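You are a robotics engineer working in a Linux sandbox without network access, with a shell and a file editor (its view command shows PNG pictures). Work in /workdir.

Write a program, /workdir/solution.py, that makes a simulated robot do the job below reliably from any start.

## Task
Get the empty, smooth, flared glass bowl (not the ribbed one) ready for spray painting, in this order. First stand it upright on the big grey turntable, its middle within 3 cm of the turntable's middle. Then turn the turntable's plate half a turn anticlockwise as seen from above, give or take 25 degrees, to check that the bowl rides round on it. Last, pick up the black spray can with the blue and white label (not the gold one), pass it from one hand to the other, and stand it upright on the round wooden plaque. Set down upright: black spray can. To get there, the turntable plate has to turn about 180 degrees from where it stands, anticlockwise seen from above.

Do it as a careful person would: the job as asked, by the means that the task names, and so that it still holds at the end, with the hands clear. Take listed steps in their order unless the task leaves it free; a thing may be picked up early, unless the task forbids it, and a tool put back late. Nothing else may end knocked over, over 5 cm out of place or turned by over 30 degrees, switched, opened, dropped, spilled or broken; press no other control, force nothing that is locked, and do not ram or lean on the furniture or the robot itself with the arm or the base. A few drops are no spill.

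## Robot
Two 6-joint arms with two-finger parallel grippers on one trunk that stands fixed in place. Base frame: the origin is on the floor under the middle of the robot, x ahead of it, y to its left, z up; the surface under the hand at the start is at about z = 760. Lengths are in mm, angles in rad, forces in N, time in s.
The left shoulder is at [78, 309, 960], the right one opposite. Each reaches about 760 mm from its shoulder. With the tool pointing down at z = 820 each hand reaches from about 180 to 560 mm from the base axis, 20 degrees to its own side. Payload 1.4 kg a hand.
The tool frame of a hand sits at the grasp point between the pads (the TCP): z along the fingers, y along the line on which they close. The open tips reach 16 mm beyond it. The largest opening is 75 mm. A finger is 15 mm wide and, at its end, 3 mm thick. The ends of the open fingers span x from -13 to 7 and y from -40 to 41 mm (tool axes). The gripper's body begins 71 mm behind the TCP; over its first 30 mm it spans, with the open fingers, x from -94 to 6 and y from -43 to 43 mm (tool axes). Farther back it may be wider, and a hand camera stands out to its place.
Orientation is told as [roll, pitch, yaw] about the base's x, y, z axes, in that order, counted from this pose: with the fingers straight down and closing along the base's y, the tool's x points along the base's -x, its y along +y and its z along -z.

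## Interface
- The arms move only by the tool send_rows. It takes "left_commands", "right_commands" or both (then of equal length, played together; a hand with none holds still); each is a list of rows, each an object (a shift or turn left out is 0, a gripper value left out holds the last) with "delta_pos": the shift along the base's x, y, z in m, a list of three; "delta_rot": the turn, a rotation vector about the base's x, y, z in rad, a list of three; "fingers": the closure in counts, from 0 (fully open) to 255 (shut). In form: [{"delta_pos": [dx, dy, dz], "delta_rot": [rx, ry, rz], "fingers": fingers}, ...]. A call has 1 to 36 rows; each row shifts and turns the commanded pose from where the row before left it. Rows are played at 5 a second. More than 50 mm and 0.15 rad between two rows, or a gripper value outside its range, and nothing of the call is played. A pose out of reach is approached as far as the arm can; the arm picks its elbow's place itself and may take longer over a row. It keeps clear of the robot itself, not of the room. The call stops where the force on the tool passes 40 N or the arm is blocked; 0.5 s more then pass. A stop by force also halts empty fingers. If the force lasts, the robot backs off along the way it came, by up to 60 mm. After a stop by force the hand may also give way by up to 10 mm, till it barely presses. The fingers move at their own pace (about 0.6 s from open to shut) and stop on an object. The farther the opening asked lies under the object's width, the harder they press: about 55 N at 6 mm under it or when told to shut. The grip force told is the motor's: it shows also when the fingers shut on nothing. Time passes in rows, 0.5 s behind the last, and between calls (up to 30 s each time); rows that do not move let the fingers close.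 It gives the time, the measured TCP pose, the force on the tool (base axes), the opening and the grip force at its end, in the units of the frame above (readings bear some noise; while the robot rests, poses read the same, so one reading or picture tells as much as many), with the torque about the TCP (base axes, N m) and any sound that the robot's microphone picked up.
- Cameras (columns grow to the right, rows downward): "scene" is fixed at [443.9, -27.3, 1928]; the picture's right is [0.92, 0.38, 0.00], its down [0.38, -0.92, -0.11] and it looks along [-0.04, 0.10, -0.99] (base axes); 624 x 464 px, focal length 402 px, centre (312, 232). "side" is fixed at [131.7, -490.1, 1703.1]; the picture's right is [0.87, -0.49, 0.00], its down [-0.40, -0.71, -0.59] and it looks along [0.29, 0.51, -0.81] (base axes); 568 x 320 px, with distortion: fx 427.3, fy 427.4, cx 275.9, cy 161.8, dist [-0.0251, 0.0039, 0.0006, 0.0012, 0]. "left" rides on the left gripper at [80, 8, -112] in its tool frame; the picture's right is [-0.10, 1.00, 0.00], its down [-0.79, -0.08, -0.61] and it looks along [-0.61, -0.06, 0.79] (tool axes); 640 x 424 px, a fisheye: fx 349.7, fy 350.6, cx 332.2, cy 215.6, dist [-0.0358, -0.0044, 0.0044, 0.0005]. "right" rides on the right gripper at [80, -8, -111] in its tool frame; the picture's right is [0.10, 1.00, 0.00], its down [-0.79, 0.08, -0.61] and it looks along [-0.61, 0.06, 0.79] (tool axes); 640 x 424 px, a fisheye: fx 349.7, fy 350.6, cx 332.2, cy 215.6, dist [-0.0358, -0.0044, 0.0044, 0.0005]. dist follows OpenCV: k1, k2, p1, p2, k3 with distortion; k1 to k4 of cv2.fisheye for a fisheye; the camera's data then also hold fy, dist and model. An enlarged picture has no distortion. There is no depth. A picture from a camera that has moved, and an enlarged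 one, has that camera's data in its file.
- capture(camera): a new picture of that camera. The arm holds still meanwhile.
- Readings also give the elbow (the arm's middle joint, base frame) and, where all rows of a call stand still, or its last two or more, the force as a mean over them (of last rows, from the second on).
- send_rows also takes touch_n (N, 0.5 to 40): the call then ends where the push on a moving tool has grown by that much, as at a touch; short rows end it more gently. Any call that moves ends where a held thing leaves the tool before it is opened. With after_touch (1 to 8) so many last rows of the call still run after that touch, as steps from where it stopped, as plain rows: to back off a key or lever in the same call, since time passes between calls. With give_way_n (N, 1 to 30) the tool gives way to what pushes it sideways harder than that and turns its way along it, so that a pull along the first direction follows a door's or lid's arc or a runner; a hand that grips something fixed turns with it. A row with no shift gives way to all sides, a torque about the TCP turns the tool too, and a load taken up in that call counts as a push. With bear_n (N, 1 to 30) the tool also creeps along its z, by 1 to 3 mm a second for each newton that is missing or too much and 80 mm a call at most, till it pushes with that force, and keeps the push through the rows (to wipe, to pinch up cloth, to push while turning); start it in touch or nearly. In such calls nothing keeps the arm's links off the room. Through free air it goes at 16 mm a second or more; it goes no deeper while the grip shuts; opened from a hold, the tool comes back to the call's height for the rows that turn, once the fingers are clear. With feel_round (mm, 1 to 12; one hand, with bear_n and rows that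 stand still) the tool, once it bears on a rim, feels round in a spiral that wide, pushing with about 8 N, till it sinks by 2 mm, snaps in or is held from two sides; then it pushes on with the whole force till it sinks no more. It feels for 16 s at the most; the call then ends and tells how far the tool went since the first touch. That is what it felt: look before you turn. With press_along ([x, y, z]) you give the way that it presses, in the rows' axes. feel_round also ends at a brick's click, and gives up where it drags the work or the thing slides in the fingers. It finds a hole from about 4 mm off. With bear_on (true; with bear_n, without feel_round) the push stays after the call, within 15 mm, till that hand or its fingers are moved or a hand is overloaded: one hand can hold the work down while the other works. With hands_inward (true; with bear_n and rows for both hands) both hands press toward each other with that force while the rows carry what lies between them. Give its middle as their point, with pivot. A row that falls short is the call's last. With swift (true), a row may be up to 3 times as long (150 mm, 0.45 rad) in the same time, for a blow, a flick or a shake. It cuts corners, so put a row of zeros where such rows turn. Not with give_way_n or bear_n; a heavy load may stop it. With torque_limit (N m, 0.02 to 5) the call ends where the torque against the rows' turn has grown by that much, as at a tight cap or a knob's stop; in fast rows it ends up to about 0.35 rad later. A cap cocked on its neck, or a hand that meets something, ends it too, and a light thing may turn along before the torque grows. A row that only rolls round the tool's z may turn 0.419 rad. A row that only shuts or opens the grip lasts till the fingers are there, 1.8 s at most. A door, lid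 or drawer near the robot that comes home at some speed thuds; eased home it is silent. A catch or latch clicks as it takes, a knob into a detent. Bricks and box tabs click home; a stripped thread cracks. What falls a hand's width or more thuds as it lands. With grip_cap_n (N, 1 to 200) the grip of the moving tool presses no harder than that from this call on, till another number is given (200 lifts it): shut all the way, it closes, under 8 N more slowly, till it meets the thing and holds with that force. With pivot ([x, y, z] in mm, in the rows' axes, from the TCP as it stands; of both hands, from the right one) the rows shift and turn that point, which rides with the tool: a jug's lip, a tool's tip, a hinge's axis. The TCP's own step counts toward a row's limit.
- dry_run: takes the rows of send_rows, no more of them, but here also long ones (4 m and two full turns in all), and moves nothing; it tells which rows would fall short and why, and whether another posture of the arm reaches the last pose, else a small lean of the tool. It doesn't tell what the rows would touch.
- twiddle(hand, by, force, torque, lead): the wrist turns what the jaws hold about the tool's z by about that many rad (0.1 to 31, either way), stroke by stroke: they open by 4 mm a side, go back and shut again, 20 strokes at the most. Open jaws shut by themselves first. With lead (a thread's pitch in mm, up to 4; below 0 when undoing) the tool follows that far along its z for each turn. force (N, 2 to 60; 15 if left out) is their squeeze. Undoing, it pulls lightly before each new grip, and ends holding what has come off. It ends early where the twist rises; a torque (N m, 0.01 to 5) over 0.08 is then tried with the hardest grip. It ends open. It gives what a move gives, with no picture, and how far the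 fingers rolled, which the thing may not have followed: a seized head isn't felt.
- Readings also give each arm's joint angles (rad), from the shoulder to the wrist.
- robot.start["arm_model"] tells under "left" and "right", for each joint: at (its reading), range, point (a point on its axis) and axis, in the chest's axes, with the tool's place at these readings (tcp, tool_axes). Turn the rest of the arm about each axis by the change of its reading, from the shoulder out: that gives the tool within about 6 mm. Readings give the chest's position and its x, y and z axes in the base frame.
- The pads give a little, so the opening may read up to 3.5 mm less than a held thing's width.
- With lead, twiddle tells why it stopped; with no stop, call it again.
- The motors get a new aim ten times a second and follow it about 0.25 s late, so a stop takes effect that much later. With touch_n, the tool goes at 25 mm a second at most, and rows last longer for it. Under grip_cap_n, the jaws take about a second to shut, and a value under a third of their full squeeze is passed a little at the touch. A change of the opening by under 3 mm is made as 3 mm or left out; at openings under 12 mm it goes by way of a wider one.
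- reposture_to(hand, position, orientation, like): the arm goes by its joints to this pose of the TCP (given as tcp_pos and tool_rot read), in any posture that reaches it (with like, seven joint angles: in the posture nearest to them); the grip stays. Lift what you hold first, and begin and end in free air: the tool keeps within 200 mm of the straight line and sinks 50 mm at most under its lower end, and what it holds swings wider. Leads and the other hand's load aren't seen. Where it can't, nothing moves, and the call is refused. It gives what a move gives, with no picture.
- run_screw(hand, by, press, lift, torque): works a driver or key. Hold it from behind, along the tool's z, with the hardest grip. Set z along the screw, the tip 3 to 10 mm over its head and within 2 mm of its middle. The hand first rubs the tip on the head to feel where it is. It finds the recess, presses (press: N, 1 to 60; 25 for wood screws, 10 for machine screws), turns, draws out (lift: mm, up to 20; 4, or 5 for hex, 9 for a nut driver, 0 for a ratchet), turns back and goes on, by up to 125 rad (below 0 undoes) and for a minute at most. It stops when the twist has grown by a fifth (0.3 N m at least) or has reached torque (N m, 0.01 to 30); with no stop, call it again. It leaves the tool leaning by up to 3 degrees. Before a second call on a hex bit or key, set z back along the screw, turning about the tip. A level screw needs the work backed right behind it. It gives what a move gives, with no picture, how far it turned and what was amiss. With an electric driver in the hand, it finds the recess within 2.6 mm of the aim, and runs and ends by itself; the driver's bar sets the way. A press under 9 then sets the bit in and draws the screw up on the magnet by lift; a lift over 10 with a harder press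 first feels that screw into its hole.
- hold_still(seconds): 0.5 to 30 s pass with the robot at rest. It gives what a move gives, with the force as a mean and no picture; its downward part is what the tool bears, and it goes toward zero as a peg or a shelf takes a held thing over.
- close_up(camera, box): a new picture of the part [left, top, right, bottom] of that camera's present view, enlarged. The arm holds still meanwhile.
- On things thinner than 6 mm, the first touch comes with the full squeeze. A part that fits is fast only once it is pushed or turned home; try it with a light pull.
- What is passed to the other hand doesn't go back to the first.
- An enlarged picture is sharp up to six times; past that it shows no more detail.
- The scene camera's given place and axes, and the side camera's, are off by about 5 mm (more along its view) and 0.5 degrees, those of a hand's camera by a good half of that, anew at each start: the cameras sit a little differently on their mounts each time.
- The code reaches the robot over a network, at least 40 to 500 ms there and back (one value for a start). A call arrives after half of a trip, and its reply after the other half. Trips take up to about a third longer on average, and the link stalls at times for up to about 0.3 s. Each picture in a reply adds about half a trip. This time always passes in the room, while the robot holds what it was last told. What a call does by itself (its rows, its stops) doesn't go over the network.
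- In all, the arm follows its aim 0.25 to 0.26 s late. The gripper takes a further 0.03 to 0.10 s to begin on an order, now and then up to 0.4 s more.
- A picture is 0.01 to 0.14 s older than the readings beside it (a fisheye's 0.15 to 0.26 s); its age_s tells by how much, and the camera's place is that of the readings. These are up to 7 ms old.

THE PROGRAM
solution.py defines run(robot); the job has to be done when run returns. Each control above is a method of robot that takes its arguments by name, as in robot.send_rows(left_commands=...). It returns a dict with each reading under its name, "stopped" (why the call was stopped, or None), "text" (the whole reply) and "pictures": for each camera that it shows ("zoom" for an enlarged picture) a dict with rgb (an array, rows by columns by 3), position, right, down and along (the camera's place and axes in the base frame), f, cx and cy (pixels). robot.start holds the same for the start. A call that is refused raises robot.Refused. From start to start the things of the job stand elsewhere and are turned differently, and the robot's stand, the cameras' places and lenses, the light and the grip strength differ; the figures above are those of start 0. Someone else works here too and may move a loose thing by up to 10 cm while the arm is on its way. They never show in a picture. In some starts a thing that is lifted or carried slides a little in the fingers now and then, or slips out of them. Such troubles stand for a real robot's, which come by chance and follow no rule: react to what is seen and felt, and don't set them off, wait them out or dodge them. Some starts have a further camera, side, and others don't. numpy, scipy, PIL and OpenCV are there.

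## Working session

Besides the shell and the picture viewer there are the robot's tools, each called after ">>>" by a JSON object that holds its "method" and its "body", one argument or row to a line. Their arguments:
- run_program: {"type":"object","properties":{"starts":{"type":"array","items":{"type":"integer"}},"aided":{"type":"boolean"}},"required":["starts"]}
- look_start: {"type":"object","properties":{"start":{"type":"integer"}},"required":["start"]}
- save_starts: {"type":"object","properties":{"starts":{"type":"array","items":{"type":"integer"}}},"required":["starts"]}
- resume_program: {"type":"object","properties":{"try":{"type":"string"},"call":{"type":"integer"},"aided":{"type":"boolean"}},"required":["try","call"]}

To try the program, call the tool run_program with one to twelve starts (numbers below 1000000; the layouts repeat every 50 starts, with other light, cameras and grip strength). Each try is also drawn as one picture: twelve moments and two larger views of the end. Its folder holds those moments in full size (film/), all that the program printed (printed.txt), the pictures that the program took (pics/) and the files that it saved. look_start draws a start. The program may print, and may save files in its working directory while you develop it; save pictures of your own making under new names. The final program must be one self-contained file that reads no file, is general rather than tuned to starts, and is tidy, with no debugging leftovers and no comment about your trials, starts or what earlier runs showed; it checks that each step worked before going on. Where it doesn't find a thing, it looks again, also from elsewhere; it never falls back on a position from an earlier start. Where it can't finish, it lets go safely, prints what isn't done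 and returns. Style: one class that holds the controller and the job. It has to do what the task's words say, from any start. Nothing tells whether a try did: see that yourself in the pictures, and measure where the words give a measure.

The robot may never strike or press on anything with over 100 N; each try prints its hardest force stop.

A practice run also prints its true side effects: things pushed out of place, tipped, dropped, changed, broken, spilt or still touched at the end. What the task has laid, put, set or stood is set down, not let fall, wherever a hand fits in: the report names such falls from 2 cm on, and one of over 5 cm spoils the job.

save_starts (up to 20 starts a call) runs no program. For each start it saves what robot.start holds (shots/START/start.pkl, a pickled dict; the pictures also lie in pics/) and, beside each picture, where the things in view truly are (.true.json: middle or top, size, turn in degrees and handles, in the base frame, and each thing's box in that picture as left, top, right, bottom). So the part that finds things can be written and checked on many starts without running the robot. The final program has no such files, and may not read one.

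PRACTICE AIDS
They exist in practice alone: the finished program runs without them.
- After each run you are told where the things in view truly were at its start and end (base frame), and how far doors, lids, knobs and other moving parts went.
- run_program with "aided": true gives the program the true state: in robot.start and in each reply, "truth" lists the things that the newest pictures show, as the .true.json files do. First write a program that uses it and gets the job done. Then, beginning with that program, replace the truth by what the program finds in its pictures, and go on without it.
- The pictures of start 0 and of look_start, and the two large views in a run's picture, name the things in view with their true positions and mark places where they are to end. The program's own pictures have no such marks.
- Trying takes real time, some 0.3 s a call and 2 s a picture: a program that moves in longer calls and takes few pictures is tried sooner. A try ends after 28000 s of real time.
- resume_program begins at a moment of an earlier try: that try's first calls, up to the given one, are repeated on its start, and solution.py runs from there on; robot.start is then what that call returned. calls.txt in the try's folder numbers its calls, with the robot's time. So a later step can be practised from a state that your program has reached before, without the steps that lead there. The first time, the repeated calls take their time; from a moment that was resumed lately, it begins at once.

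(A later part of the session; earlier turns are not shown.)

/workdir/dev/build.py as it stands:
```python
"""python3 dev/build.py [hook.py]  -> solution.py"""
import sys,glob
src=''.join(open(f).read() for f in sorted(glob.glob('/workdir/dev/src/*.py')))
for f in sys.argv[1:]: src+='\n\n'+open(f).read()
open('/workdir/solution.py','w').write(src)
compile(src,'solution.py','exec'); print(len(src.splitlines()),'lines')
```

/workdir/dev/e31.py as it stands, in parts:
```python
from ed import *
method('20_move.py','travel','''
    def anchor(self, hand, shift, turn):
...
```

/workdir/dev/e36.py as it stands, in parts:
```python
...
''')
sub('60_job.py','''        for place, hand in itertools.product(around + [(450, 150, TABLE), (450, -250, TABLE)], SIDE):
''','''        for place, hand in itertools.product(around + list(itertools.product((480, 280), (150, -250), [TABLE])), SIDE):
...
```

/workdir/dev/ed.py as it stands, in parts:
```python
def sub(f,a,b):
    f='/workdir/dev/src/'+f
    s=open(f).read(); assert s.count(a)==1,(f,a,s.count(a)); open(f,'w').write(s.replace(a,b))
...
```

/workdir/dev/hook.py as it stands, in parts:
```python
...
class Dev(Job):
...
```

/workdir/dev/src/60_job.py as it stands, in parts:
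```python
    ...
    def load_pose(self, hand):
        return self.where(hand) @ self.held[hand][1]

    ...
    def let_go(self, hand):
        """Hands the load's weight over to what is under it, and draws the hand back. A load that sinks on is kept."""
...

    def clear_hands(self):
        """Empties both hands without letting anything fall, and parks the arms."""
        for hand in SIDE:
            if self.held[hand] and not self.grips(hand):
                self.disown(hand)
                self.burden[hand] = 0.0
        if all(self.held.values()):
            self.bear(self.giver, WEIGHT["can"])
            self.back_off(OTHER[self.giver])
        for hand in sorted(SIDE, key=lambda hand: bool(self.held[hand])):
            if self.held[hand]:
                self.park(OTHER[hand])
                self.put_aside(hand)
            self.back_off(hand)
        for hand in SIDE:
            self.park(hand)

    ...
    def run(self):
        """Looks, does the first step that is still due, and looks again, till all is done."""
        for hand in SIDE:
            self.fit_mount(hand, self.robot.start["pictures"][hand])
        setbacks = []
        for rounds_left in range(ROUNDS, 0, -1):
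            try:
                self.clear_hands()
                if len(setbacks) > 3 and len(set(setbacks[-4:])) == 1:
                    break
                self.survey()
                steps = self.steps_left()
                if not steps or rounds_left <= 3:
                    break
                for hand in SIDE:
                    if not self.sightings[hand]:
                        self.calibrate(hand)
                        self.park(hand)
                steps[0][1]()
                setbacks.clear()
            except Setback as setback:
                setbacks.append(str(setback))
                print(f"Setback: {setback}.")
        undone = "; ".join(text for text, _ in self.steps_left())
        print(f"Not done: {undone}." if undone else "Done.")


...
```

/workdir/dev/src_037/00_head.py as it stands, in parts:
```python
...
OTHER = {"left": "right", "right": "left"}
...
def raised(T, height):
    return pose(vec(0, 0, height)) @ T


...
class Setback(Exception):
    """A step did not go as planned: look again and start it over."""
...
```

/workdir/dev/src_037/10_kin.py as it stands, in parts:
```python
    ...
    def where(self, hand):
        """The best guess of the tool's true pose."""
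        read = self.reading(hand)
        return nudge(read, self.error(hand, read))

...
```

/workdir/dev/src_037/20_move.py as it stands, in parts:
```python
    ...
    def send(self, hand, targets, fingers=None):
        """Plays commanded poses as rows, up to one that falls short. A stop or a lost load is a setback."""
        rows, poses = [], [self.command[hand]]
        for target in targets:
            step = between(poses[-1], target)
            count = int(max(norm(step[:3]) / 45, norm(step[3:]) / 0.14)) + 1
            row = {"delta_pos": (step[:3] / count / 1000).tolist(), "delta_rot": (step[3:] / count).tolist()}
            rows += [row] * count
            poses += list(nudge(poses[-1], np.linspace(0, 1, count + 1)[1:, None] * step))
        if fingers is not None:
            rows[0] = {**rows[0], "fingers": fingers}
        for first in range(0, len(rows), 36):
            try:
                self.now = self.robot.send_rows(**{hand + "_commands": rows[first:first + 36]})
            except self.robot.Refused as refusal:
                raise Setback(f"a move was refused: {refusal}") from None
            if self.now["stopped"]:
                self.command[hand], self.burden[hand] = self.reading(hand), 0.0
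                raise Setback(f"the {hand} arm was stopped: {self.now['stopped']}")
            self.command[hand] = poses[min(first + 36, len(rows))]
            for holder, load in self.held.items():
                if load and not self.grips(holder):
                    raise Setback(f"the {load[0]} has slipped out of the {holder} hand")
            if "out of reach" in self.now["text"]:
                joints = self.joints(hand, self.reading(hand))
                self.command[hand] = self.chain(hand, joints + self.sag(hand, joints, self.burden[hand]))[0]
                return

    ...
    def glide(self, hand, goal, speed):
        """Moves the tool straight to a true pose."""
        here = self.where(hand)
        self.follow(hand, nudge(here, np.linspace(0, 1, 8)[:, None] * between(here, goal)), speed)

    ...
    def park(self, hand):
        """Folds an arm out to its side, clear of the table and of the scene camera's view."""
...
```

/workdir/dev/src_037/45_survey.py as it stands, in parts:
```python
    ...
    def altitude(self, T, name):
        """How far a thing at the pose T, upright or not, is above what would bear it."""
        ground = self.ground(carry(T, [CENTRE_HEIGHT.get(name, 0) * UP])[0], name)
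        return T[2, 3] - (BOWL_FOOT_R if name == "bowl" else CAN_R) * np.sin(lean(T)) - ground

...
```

```bash
cd /workdir/runs; sed -n 52,125p 038_start172/log.txt | cut -c1-210; grep -c . /dev/null; for f in 0[23]*/printed.txt; do n=$(grep -c 'blocked' $f); [ $n -gt 0 ] && echo $f $n; done
```

```text
#41 t91 LIFT right
#42 t94   r 7r  at [556.  69. 862.] miss [1.3 1.  3.1] [ 0.1 -0.3  0.2] B4.7/4.6 F [-1. -2. -3.] w 4.1  
#43 t97   r 11r  at [546.  61. 861.] miss [ -8.7  -7.1 -22. ] [-2.3  2.7 -0.1] B0.0/6.3 F [-1. -0. -1.] w 4.1 the right arm was stopped: stopped in row 11 (right hand): the arm was blocked; the commanded pose i
#43 t97 SAY Setback: the right arm was stopped: stopped in row 11 (right hand): the arm was blocked; the commanded pose is now the measured one.
#43 t97 LIFT right
#44 t99   r 7r  at [553.  64. 870.] miss [6.6 3.8 9.1] [ 1.1 -1.8 -0. ] B4.7/3.2 F [-7. -5. -3.] w 3.9  {'stops so far': 1}
#45 t102   r 11r  at [548.  61. 883.] miss [ 1.6  0.4 -6.1] [-0.  -0.2 -0. ] B4.7/2.5 F [ 4.  3. -4.] w 3.9  {'stops so far': 1}
#46 t103   r 2r  at [546.  62. 885.] miss [ 0.1  1.  -4.2] [0.1 0.3 0.2] B4.7/2.5 F [ 3.  2. -6.] w 3.9  {'stops so far': 1}
#48 t104 LOAD right bowl sup 0.80 change [ 2.5  2.3 -0.3] [ 1.6 -0.5 -0.1] | vs true [6.4 6.7 2.7] tilt 2.5/3 z774.0
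#49 t107   r 4r  at [543.  58. 890.] miss [3.9 1.3 2.8] [ 0.3 -0.6 -0.1] B4.7/2.7 F [ 3.  2. -3.] w 3.9  {'stops so far': 1}
#50 t108   r 1r  at [540.  57. 886.] miss [ 1.   0.5 -1.2] [0.1 0.1 0.1] B4.7/2.7 F [-0.  1. -5.] w 3.9  {'stops so far': 1}
#50 t108 BRING right [630.  80. 760.]z[ 0.  0. 10.]
#51 t109   r 1r  at [546.  54. 890.] miss [-1.   1.1  5.6] [ 0.7 -0.3  0.2] B4.7/2.5 F [-7. -4. -3.] w 4.1  {'stops so far': 1}
#53 t110 SIGHT right None sup 0.94 change [-1.1 -0.8  0. ] [ 0.  -0.   0.3] err [  7.8  -6.8 -18.1] [-3.3  4.1  1.4] 
#53 t110 SET_DOWN right 
#55 t111 LOAD right bowl sup 0.77 change [ 0.9  0.5 -0.6] [0.1 0.  0. ] | vs true [7.1 4.7 0.8] tilt 1.0/0 z788.0
#56 t114   r 8r  at [549.  54. 876.] miss [0.9 0.9 3.2] [ 0.5 -0.2  0.1] B4.7/2.8 F [-2. -0. -2.] w 4.1  {'stops so far': 1}
#58 t116   r 1r  at [549.  53. 872.] miss [ 0.5 -0.3 -0.8] [0.2 0.1 0.1] B4.7/2.6 F [-5. -2. -3.] w 3.5  {'stops so far': 1}
#59 t119   r 9r  at [550.  54. 865.] miss [1.5 1.1 3.6] [ 0.2 -0.3  0. ] B4.7/3.3 F [ 0.  2. -2.] w 3.5  {'stops so far': 1}
#59 t119 LET_GO right
#59 t119 RELAX right
#60 t121   r 5r  at [550.  54. 863.] moved [-0.6 -0.3 -2. ] [-0.1  0.1  0.1] B0.0/-0.1 F [-5. -2. -2.] w 3.4  {'stops so far': 1}
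#60 t121 RELAX right
#61 t123   r 5r  at [550.  54. 863.] moved [ 0.   0.1 -0.1] [0. 0. 0.] B0.0/-0.0 F [-2. -1. -0.] w 3.4  {'stops so far': 1}
#62 t125   r 5r f65 at [553.  56. 867.] moved [3.4 2.2 4.3] [ 0.7 -1.1  0. ] B0.0/-1.4 F [-1. -0. -0.] w 55.6  {'stops so far': 1}
#63 t127   r 5r  at [553.  56. 867.] miss [0.1 0.  0.1] [0. 0. 0.] B0.0/-1.4 F [-1. -0. -0.] w 55.6  {'stops so far': 1}
#65 t129   r 1r  at [550.  56. 863.] miss [-0.2  1.8  0.6] [ 0.2 -0.   0.3] B0.0/-2.6 F [-5. -3. -0.] w 55.6  {'stops so far': 1}
#66 t132   r 14r  at [514.  34. 925.] miss [4.4 2.2 2. ] [ 0.4 -0.8 -0.2] B0.0/-2.6 F [ 5.  2. -1.] w 55.6  {'stops so far': 1}
#66 t132 ANCHOR30 right [-10.1  -5.3  -5.5] [-1.4  1.9 -0.1] 0.55
#67 t140   r 33r  at [ 132. -540. 1130.] miss [ 8.4  5.3 11.1] [ 1.  -2.2  1.6] B0.0/3.0 F [ 2. -1.  2.] w 55.6  {'stops so far': 1}
#67 t140 ANCHOR11 right [ -9.3  -2.7 -11.4] [-0.9  2.2 -1.4] 1.74
#67 t140 SURVEY
#69 t140 INSPECT plate sup 0.73 at [ 635.3 -142.1  786. ] | vs true [ 7.3 -0.1  0. ] tilt 0.0/None z0
#70 t140 INSPECT can sup 0.77 at [457.5 266.1 760. ] | vs true [-0.5  4.1  0.5] tilt 0.0/0 z760.0 dyaw -0
#71 t140 INSPECT plaque sup 0.81 at [393.5  87.1 760. ] | vs true [1.5 0.1 0. ] tilt 0.0/0 z760.0
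#72 t140 INSPECT bowl sup 0.63 at [628.1  86.2 760. ] | vs true [5.1 3.2 0. ] tilt 0.0/0 z760.0
#73 t140 TURN 0.0 true 0.0 left 3
#73 t140 PLACE_BOWL
#73 t140 TAKE right bowl [-72.4 -32.6  81. ]z[ 5.3  3.1 -7.9]
#73 t140 ANCHOR30 right [0. 0. 0.] [0. 0. 0.] 0.00
#74 t152   r 33r  at [505.  36. 920.] miss [-3.   0.   1.3] [-0.4  0.4  0. ] B0.0/1.3 F [-4. -2. -0.] w 55.6  {'stops so far': 1}
#76 t153 SIGHT right bowl sup 0.83 change [ 2.5 -0.6  0.5] [ 0.   0.2 -0.2] err [ 11.   -8.3 -17.6] [-3.4  3.8  1.1] | vs true [5.1 3.2 0. ] tilt 0.0/0 z760.0
#77 t157   r 9r  at [523.  49. 900.] miss [1.1 2.4 5.1] [ 0.6 -0.9  0.2] B0.0/0.3 F [-6. -3.  1.] w 55.6  {'stops so far': 1}
#79 t158 SIGHT right bowl sup 0.81 change [ 0.2 -0.3 -0.1] [ 0.  -0.1 -0. ] err [ 10.7  -7.6 -18.4] [-3.4  3.8  1.1] | vs true [5.1 3.2 0. ] tilt 0.0/0 z760.0
#80 t159   r 1r  at [521.  46. 891.] miss [-1.1 -0.2 -3.6] [-0.2  0.4 -0.2] B0.0/-0.1 F [0. 1. 0.] w 55.6  {'stops so far': 1}
#82 t163   r 11r  at [548.  60. 864.] miss [1.  0.2 4.4] [-0.  -0.2  0. ] B0.0/0.7 F [-7. -4.  2.] w 55.6  {'stops so far': 1}
#84 t164 SIGHT right bowl sup 0.78 change [-0.1  0.4  0.6] [-0. -0. -0.] err [  8.9  -6.7 -18.1] [-3.4  4.   1.3] | vs true [5.1 3.2 0. ] tilt 0.0/0 z760.0
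#85 t166   r 1r  at [548.  60. 861.] miss [1.  0.6 2.2] [ 0.3 -0.4 -0. ] B0.0/0.2 F [1. 1. 2.] w 55.6  {'stops so far': 1}
#86 t168   r 5r f255 at [547.  59. 859.] moved [-1.7 -1.2 -2.1] [-0.1  0.7  0.2] B0.0/0.7 F [-3. -2.  3.] w 3.6  {'stops so far': 1}
#86 t168 LIFT right
#87 t170   r 7r  at [547.  61. 862.] miss [0.5 2.2 2.5] [ 0.2 -0.8  0.2] B4.7/4.2 F [ 2.  1. -2.] w 3.6  {'stops so far': 1}
#88 t174   r 11r  at [544.  58. 869.] miss [ -3.1  -1.  -13.8] [-0.7  0.9  0. ] B4.7/4.0 F [ 0. -0. -5.] w 3.6  {'stops so far': 1}
#89 t176   r 10r  at [543.  58. 874.] miss [-3.3 -0.5 -9.5] [-0.7  1.   0.1] B4.7/4.4 F [ 1.  0. -4.] w 3.6  {'stops so far': 1}
#90 t178   r 4r  at [544.  59. 875.] miss [-2.7  0.3 -8.6] [-0.6  0.7  0.1] B4.7/4.5 F [ 1.  2. -5.] w 3.6  {'stops so far': 1}
#92 t179 LOAD right bowl sup 0.81 change [ 4.9  3.3 -1.2] [ 1.4 -1.3 -0. ] | vs true [8.8 8.1 2.4] tilt 1.0/1 z770.0
#93 t181   r 4r  at [541.  56. 876.] miss [ -2.8  -1.5 -10.3] [-0.5  0.6 -0.2] B4.7/4.0 F [ 1. -1. -5.] w 3.6  {'stops so far': 1}
#94 t183   r 4r  at [542.  57. 881.] miss [-1.7 -0.5 -5.6] [-0.6  0.2 -0. ] B4.7/4.0 F [ 5.  3. -3.] w 3.6  {'stops so far': 1}
#95 t184   r 3r  at [541.  57. 881.] miss [-2.6 -0.7 -5.2] [-0.5  0.6  0. ] B4.7/4.2 F [ 0. -1. -3.] w 3.6  {'stops so far': 1}
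#95 t184 DELIVER right plate
#97 t184 INSPECT plate sup 0.73 at [ 635.7 -142.   786. ] | vs true [ 7.7 -0.   0. ] tilt 0.0/None z0
#97 t184 BRING right [ 635.3 -142.1  786. ]z[ 0.  0. 10.]
#98 t189   r 13r  at [502. -10. 892.] miss [-1.6  2.2 -4. ] [-0.4  0.3  0.1] B4.7/4.4 F [-5. -2. -4.] w 3.4  {'stops so far': 1}
#100 t190 LOAD right bowl sup 0.76 change [-4.   3.8 -1. ] [ 1.2  1.5 -0. ] | vs true [8.7 4.7 1. ] tilt 2.3/3 z782.0
#101 t194   r 12r  at [491. -80. 904.] miss [-1.5  0.8 -2.8] [-0.5 -0.   0.1] B4.7/4.4 F [ 2.  1. -4.] w 3.4  {'stops so far': 1}
#103 t195 LOAD right bowl sup 0.79 change [ 1.3  1.9 -1.2] [ 0.3 -0.  -0. ] | vs true [ 8.4  4.6 -0.2] tilt 0.9/2 z799.0
#104 t199   r 11r  at [ 515. -142.  912.] miss [-2.   0.6 -0.2] [-0.3  0.   0.3] B4.7/5.0 F [ 3.  2. -3.] w 3.4  {'stops so far': 1}
#106 t200 LOAD right bowl sup 0.80 change [-2.6 -3.   1.3] [-0.6  0.4  0. ] | vs true [ 6.6  1.4 -0.6] tilt 1.5/2 z808.0
#107 t204   r 12r  at [ 556. -174.  913.] miss [-1.   1.4  2.5] [-0.1 -0.4  0.1] B4.7/4.3 F [ 1. -0. -3.] w 3.4  {'stops so far': 1}
#109 t205 SIGHT right plate sup 0.80 change [-0.5  3.   1.7] [-0.7 -0.1  0.2] err [  4.8  -0.3 -13.2] [-1.8  4.1  1.2] | vs true [ 7.3 -0.1  0. ] tilt 0.0/None z0
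#109 t205 SET_DOWN right 
#111 t206 LOAD right bowl sup 0.92 change [-0.1 -0.5  0.2] [-0.2 -0.  -0. ] | vs true [6.4 4.2 1.4] tilt 1.6/1 z810.0
#112 t210   r 8r  at [ 557. -180.  895.] miss [-0.6 -0.8  0. ] [-0.5  0.1 -0.2] B4.7/5.3 F [ 5.  2. -3.] w 3.4  {'stops so far': 1}
#113 t212   r 9r  at [ 557. -181.  885.] miss [-0.2 -1.1  1.5] [ 0.  -0.2 -0.1] B4.7/5.1 F [ 2.  1. -1.] w 3.4  {'stops so far': 1}
#113 t212 LET_GO right
0
020_start72/printed.txt 1
023_start55/printed.txt 2
027_start122/printed.txt 1
034_start55/printed.txt 3
038_start172/printed.txt 1
```

```bash
cd /workdir/dev; cp -r src src_038; python3 - <<'E'
from ed import *
sub('20_move.py','''            try:
                self.now = self.robot.send_rows(**{hand + "_commands": rows[first:first + 36]})
            except self.robot.Refused as refusal:
                raise Setback(f"a move was refused: {refusal}") from None
''','''            self.now = self.robot.send_rows(**{hand + "_commands": rows[first:first + 36]})
''')
sub('60_job.py','''    def clear_hands(self):
        """Empties both hands without letting anything fall, and parks the arms."""
''','''    def clear_hands(self, on_the_spot):
        """Empties both hands without letting anything fall, as a last resort on the spot, and parks the arms."""
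''')
sub('60_job.py','''            if self.held[hand]:
                self.park(OTHER[hand])
''','''            if self.held[hand] and on_the_spot:
                self.glide(hand, raised(self.where(hand), -self.altitude(self.load_pose(hand), self.held[hand][0])), 3)
                self.let_go(hand)
            elif self.held[hand]:
                self.park(OTHER[hand])
''')
sub('60_job.py','''                self.clear_hands()
''','''                self.clear_hands(on_the_spot=len(setbacks) > 5 or rounds_left == 1)
''')
sub('60_job.py','''            except Setback as setback:
''','''            except (Setback, self.robot.Refused) as setback:
''')
E
cat > h_stuck.py <<'E'
# test of the last resort: the first carry of each thing fails, and so does every try to put it aside
_bring=Dev.bring
def bring(s,hand,spot):
    name=s.held[hand][0]; s.jam=getattr(s,'jam',{})
    n=s.jam.get(name,0)
    if n<6:
        s.jam[name]=n+1; raise Setback(f'test: no way {n}')
    return _bring(s,hand,spot)
Dev.bring=bring
ROUNDS=30
E
python3 build.py hook.py h_stuck.py; awk 'length>120' src/*.py
```

```text
1695 lines
```

>>> {"method": "run_program", "body": {
  "starts": [181,182],
  "aided": true
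}}

```text
start 181: the program ran to its end; ended at 560 s after 333 calls; force stops 0; side effects: none; picture: runs/039_start181/film.png
truly, at the start (base frame, mm): flared bowl middle [674.0, 7.0, 807.0], turned 91.0 degrees; turntable top [628.0, -242.0, 786.0], turned -90.0 degrees; turntable plate middle [628.0, -242.0, 782.0], turned to 0.0 degrees (shut 0.0, open 360.0); black spray paint can middle [392.0, 184.0, 873.0], turned 80.0 degrees; round wooden plaque middle [436.0, -210.0, 766.0], turned 178.0 degrees; black can trigger middle [387.0, 154.0, 960.0], turned to -0.0 degrees (shut 0.0, open 17.0); painting turntable middle [628.0, -242.0, 768.0], turned -90.0 degrees; ribbed bowl middle [638.0, 302.0, 804.0], turned -90.0 degrees; bag of wooden balls middle [646.0, 322.0, 776.0], its own corners [[580.0, 280.0, 774.0], [643.0, 245.0, 770.0], [707.0, 353.0, 802.0], [643.0, 389.0, 805.0]], 86% lying open
truly, at the end (base frame, mm): flared bowl middle [636.0, -241.0, 833.0], turned -84.0 degrees; turntable top [628.0, -242.0, 786.0], turned 92.0 degrees; turntable plate middle [628.0, -242.0, 782.0], turned to 181.9 degrees (shut 0.0, open 360.0); black spray paint can middle [430.0, -211.0, 885.0], turned 59.0 degrees; round wooden plaque middle [436.0, -210.0, 766.0], turned 178.0 degrees
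truly, parts that move: turntable plate turns from 0 (shut) to 360 (open) degrees: 0 at the start, 0 to 181.9 on the way, 181.9 at the end; black can trigger turns from 0 (shut) to 17 (open) degrees: -0 at the start, -0 to -0 on the way, -0 at the end; outlet switch turns from -14 (shut) to 14 (open) degrees: 14 at the start, 14 to 14 on the way, 14 at the end; wire stand turns from 0 (shut) to 60 (open) degrees: -0 at the start, -0 to -0 on the way, -0 at the end; glue gun trigger turns from 0 (shut) to 18 (open) degrees: -0 at the start, -0 to -0 on the way, -0 at the end; loaded glue stick slides from 0 (shut) to 100 (open) mm: 30 at the start, 30 to 30 on the way, 30 at the end
Setback: test: no way 0.
Setback: test: no way 1.
Setback: test: no way 2.
Setback: test: no way 3.
Setback: test: no way 4.
Setback: test: no way 5.
Setback: test: no way 0.
Setback: test: no way 1.
Setback: test: no way 2.
Setback: test: no way 3.
Setback: test: no way 4.
Setback: test: no way 5.
Done.

start 182: the program ran to its end; ended at 609 s after 332 calls; force stops 0; side effects: none; picture: runs/039_start182/film.png
truly, at the start (base frame, mm): flared bowl middle [587.0, 84.0, 807.0], turned 169.0 degrees; turntable top [578.0, -192.0, 786.0], turned -90.0 degrees; turntable plate middle [578.0, -192.0, 782.0], turned to 0.0 degrees (shut 0.0, open 360.0); black spray paint can middle [278.0, 133.0, 873.0], turned 133.0 degrees; round wooden plaque middle [393.0, -218.0, 766.0], turned 69.0 degrees; black can trigger middle [299.0, 110.0, 960.0], turned to -0.0 degrees (shut 0.0, open 17.0); ribbed bowl middle [588.0, 352.0, 804.0], turned -90.0 degrees; bag of wooden balls middle [596.0, 372.0, 776.0], its own corners [[530.0, 330.0, 774.0], [593.0, 295.0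, 770.0], [657.0, 403.0, 802.0], [593.0, 439.0, 805.0]], 86% lying open
truly, at the end (base frame, mm): flared bowl middle [581.0, -190.0, 833.0], turned -10.0 degrees; turntable top [578.0, -192.0, 786.0], turned 89.0 degrees; turntable plate middle [578.0, -192.0, 782.0], turned to 178.8 degrees (shut 0.0, open 360.0); black spray paint can middle [395.0, -221.0, 885.0], turned 88.0 degrees; round wooden plaque middle [393.0, -218.0, 766.0], turned 69.0 degrees; black can trigger middle [394.0, -252.0, 972.0], turned to -0.0 degrees (shut 0.0, open 17.0)
truly, parts that move: turntable plate turns from 0 (shut) to 360 (open) degrees: 0 at the start, 0 to 179.8 on the way, 178.8 at the end; black can trigger turns from 0 (shut) to 17 (open) degrees: -0 at the start, -0 to -0 on the way, -0 at the end; wire stand turns from 0 (shut) to 60 (open) degrees: -0 at the start, -0 to -0 on the way, -0 at the end; glue gun trigger turns from 0 (shut) to 18 (open) degrees: -0 at the start, -0 to -0 on the way, -0 at the end; loaded glue stick slides from 0 (shut) to 100 (open) mm: 30 at the start, 30 to 30 on the way, 30 at the end; outlet switch turns from -14 (shut) to 14 (open) degrees: 14 at the start, 14 to 14 on the way, 14 at the end
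Setback: test: no way 0.
Setback: test: no way 1.
Setback: test: no way 2.
Setback: test: no way 3.
Setback: test: no way 4.
Setback: test: no way 5.
Setback: test: no way 0.
Setback: test: no way 1.
Setback: test: no way 2.
Setback: test: no way 3.
Setback: test: no way 4.
Setback: test: no way 5.
Done.
```

```bash
cd /workdir/dev; cp -r src src_039; python3 build.py; cd ..; awk 'length>120' solution.py; python3 - <<'E'
import ast,re,collections
s=open('solution.py').read(); t=ast.parse(s)
names=collections.Counter(); attrs=collections.Counter(); stores=collections.Counter()
for n in ast.walk(t):
    if isinstance(n,ast.Name) and isinstance(n.ctx,ast.Load): names[n.id]+=1
    if isinstance(n,ast.Attribute):
        (attrs if isinstance(n.ctx,ast.Load) else stores)[n.attr]+=1
for n in t.body:
    if isinstance(n,ast.Assign):
        for x in ast.walk(n.targets[0]):
            if isinstance(x,ast.Name) and not names[x.id]: print('unused const',x.id)
    if isinstance(n,(ast.FunctionDef,ast.ClassDef)) and not names[n.name]: print('unused top',n.name)
    if isinstance(n,(ast.Import,ast.ImportFrom)):
        for a in n.names:
            if not names[a.asname or a.name]: print('unused import',a.name)
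    if isinstance(n,ast.ClassDef):
        print('class',n.name)
        for m in n.body:
            if isinstance(m,ast.FunctionDef):
                if not attrs[m.name]: print('unused method',m.name)
                used={x.id for x in ast.walk(m) if isinstance(x,ast.Name) and isinstance(x.ctx,ast.Load)}
                for x in ast.walk(m):
                    if isinstance(x,ast.Name) and isinstance(x.ctx,ast.Store) and x.id not in used and x.id!='_': print('unused local',m.name,x.id)
                for a in m.args.args:
                    if a.arg not in used: print('unused arg',m.name,a.arg)
for a in stores:
    if not attrs[a]: print('write-only attr',a)
print([l for l in s.split('\n') if re.search(r'truth|open\(|pickle|imwrite|print\(|TODO|debug|start \d|trial|earlier',l)])
print([l.strip() for l in s.split('\n') if '#' in l])
E
md5sum solution.py
```

```text
1609 lines
class Setback
class Job
unused method __init__
unused local drive command
unused local drive command
unused top run
['                print(f"Setback: {setback}.")', '        print(f"Not done: {undone}." if undone else "Done.")']
['# The robot.', 'LARGE_LEAD = 0.115  # a call counts as blocked if it ends with the tool turned much more than this from its command', 'COMPLIANCE = np.array([10.0, 10.5, 9.0, 78.0, 80.0, 70.0]) * 1e-6  # rad per N mm', 'FRICTION = np.array([3.0, 8.0, 5.0, 4.0, 4.0, 4.0]) * 1e-3  # the lead at which a joint starts to move', '# The things.', "BLACK_LEVELS = (0.66, 0.52)  # the brightest black as a share of the table's brightness, in light and in shadow", '# The handling.', 'PLAY = np.array([6.0, 2.5, 6.0, 0.03, 0.03, 0.025])  # how far a load shifts and turns in the fingers, in tool axes', "ROAM = 350.0  # how far an arm may go beyond the area between the shoulders and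 the job's things", 'STRAY = 200.0  # how far from its last place a thing that does not roll is looked for', '# ------------------------------------------------------------------ the arms', '# ------------------------------------------------------------------ room to move', '# ------------------------------------------------------------------ moving', '# ------------------------------------------------------------------ pictures', '# An outline has a row for each point: its place, its tangent and a sideways offset in the view.', '# ------------------------------------------------------------------ the hand cameras', '# ------------------------------------------------------------------ the scene camera', '# ------------------------------------------------------------------ choosing grasps', '# ------------------------------------------------------------------ handling things', '# ------------------------------------------------------------------ the job']
c26b8ef1968eada52704b653468ceac9  solution.py
```

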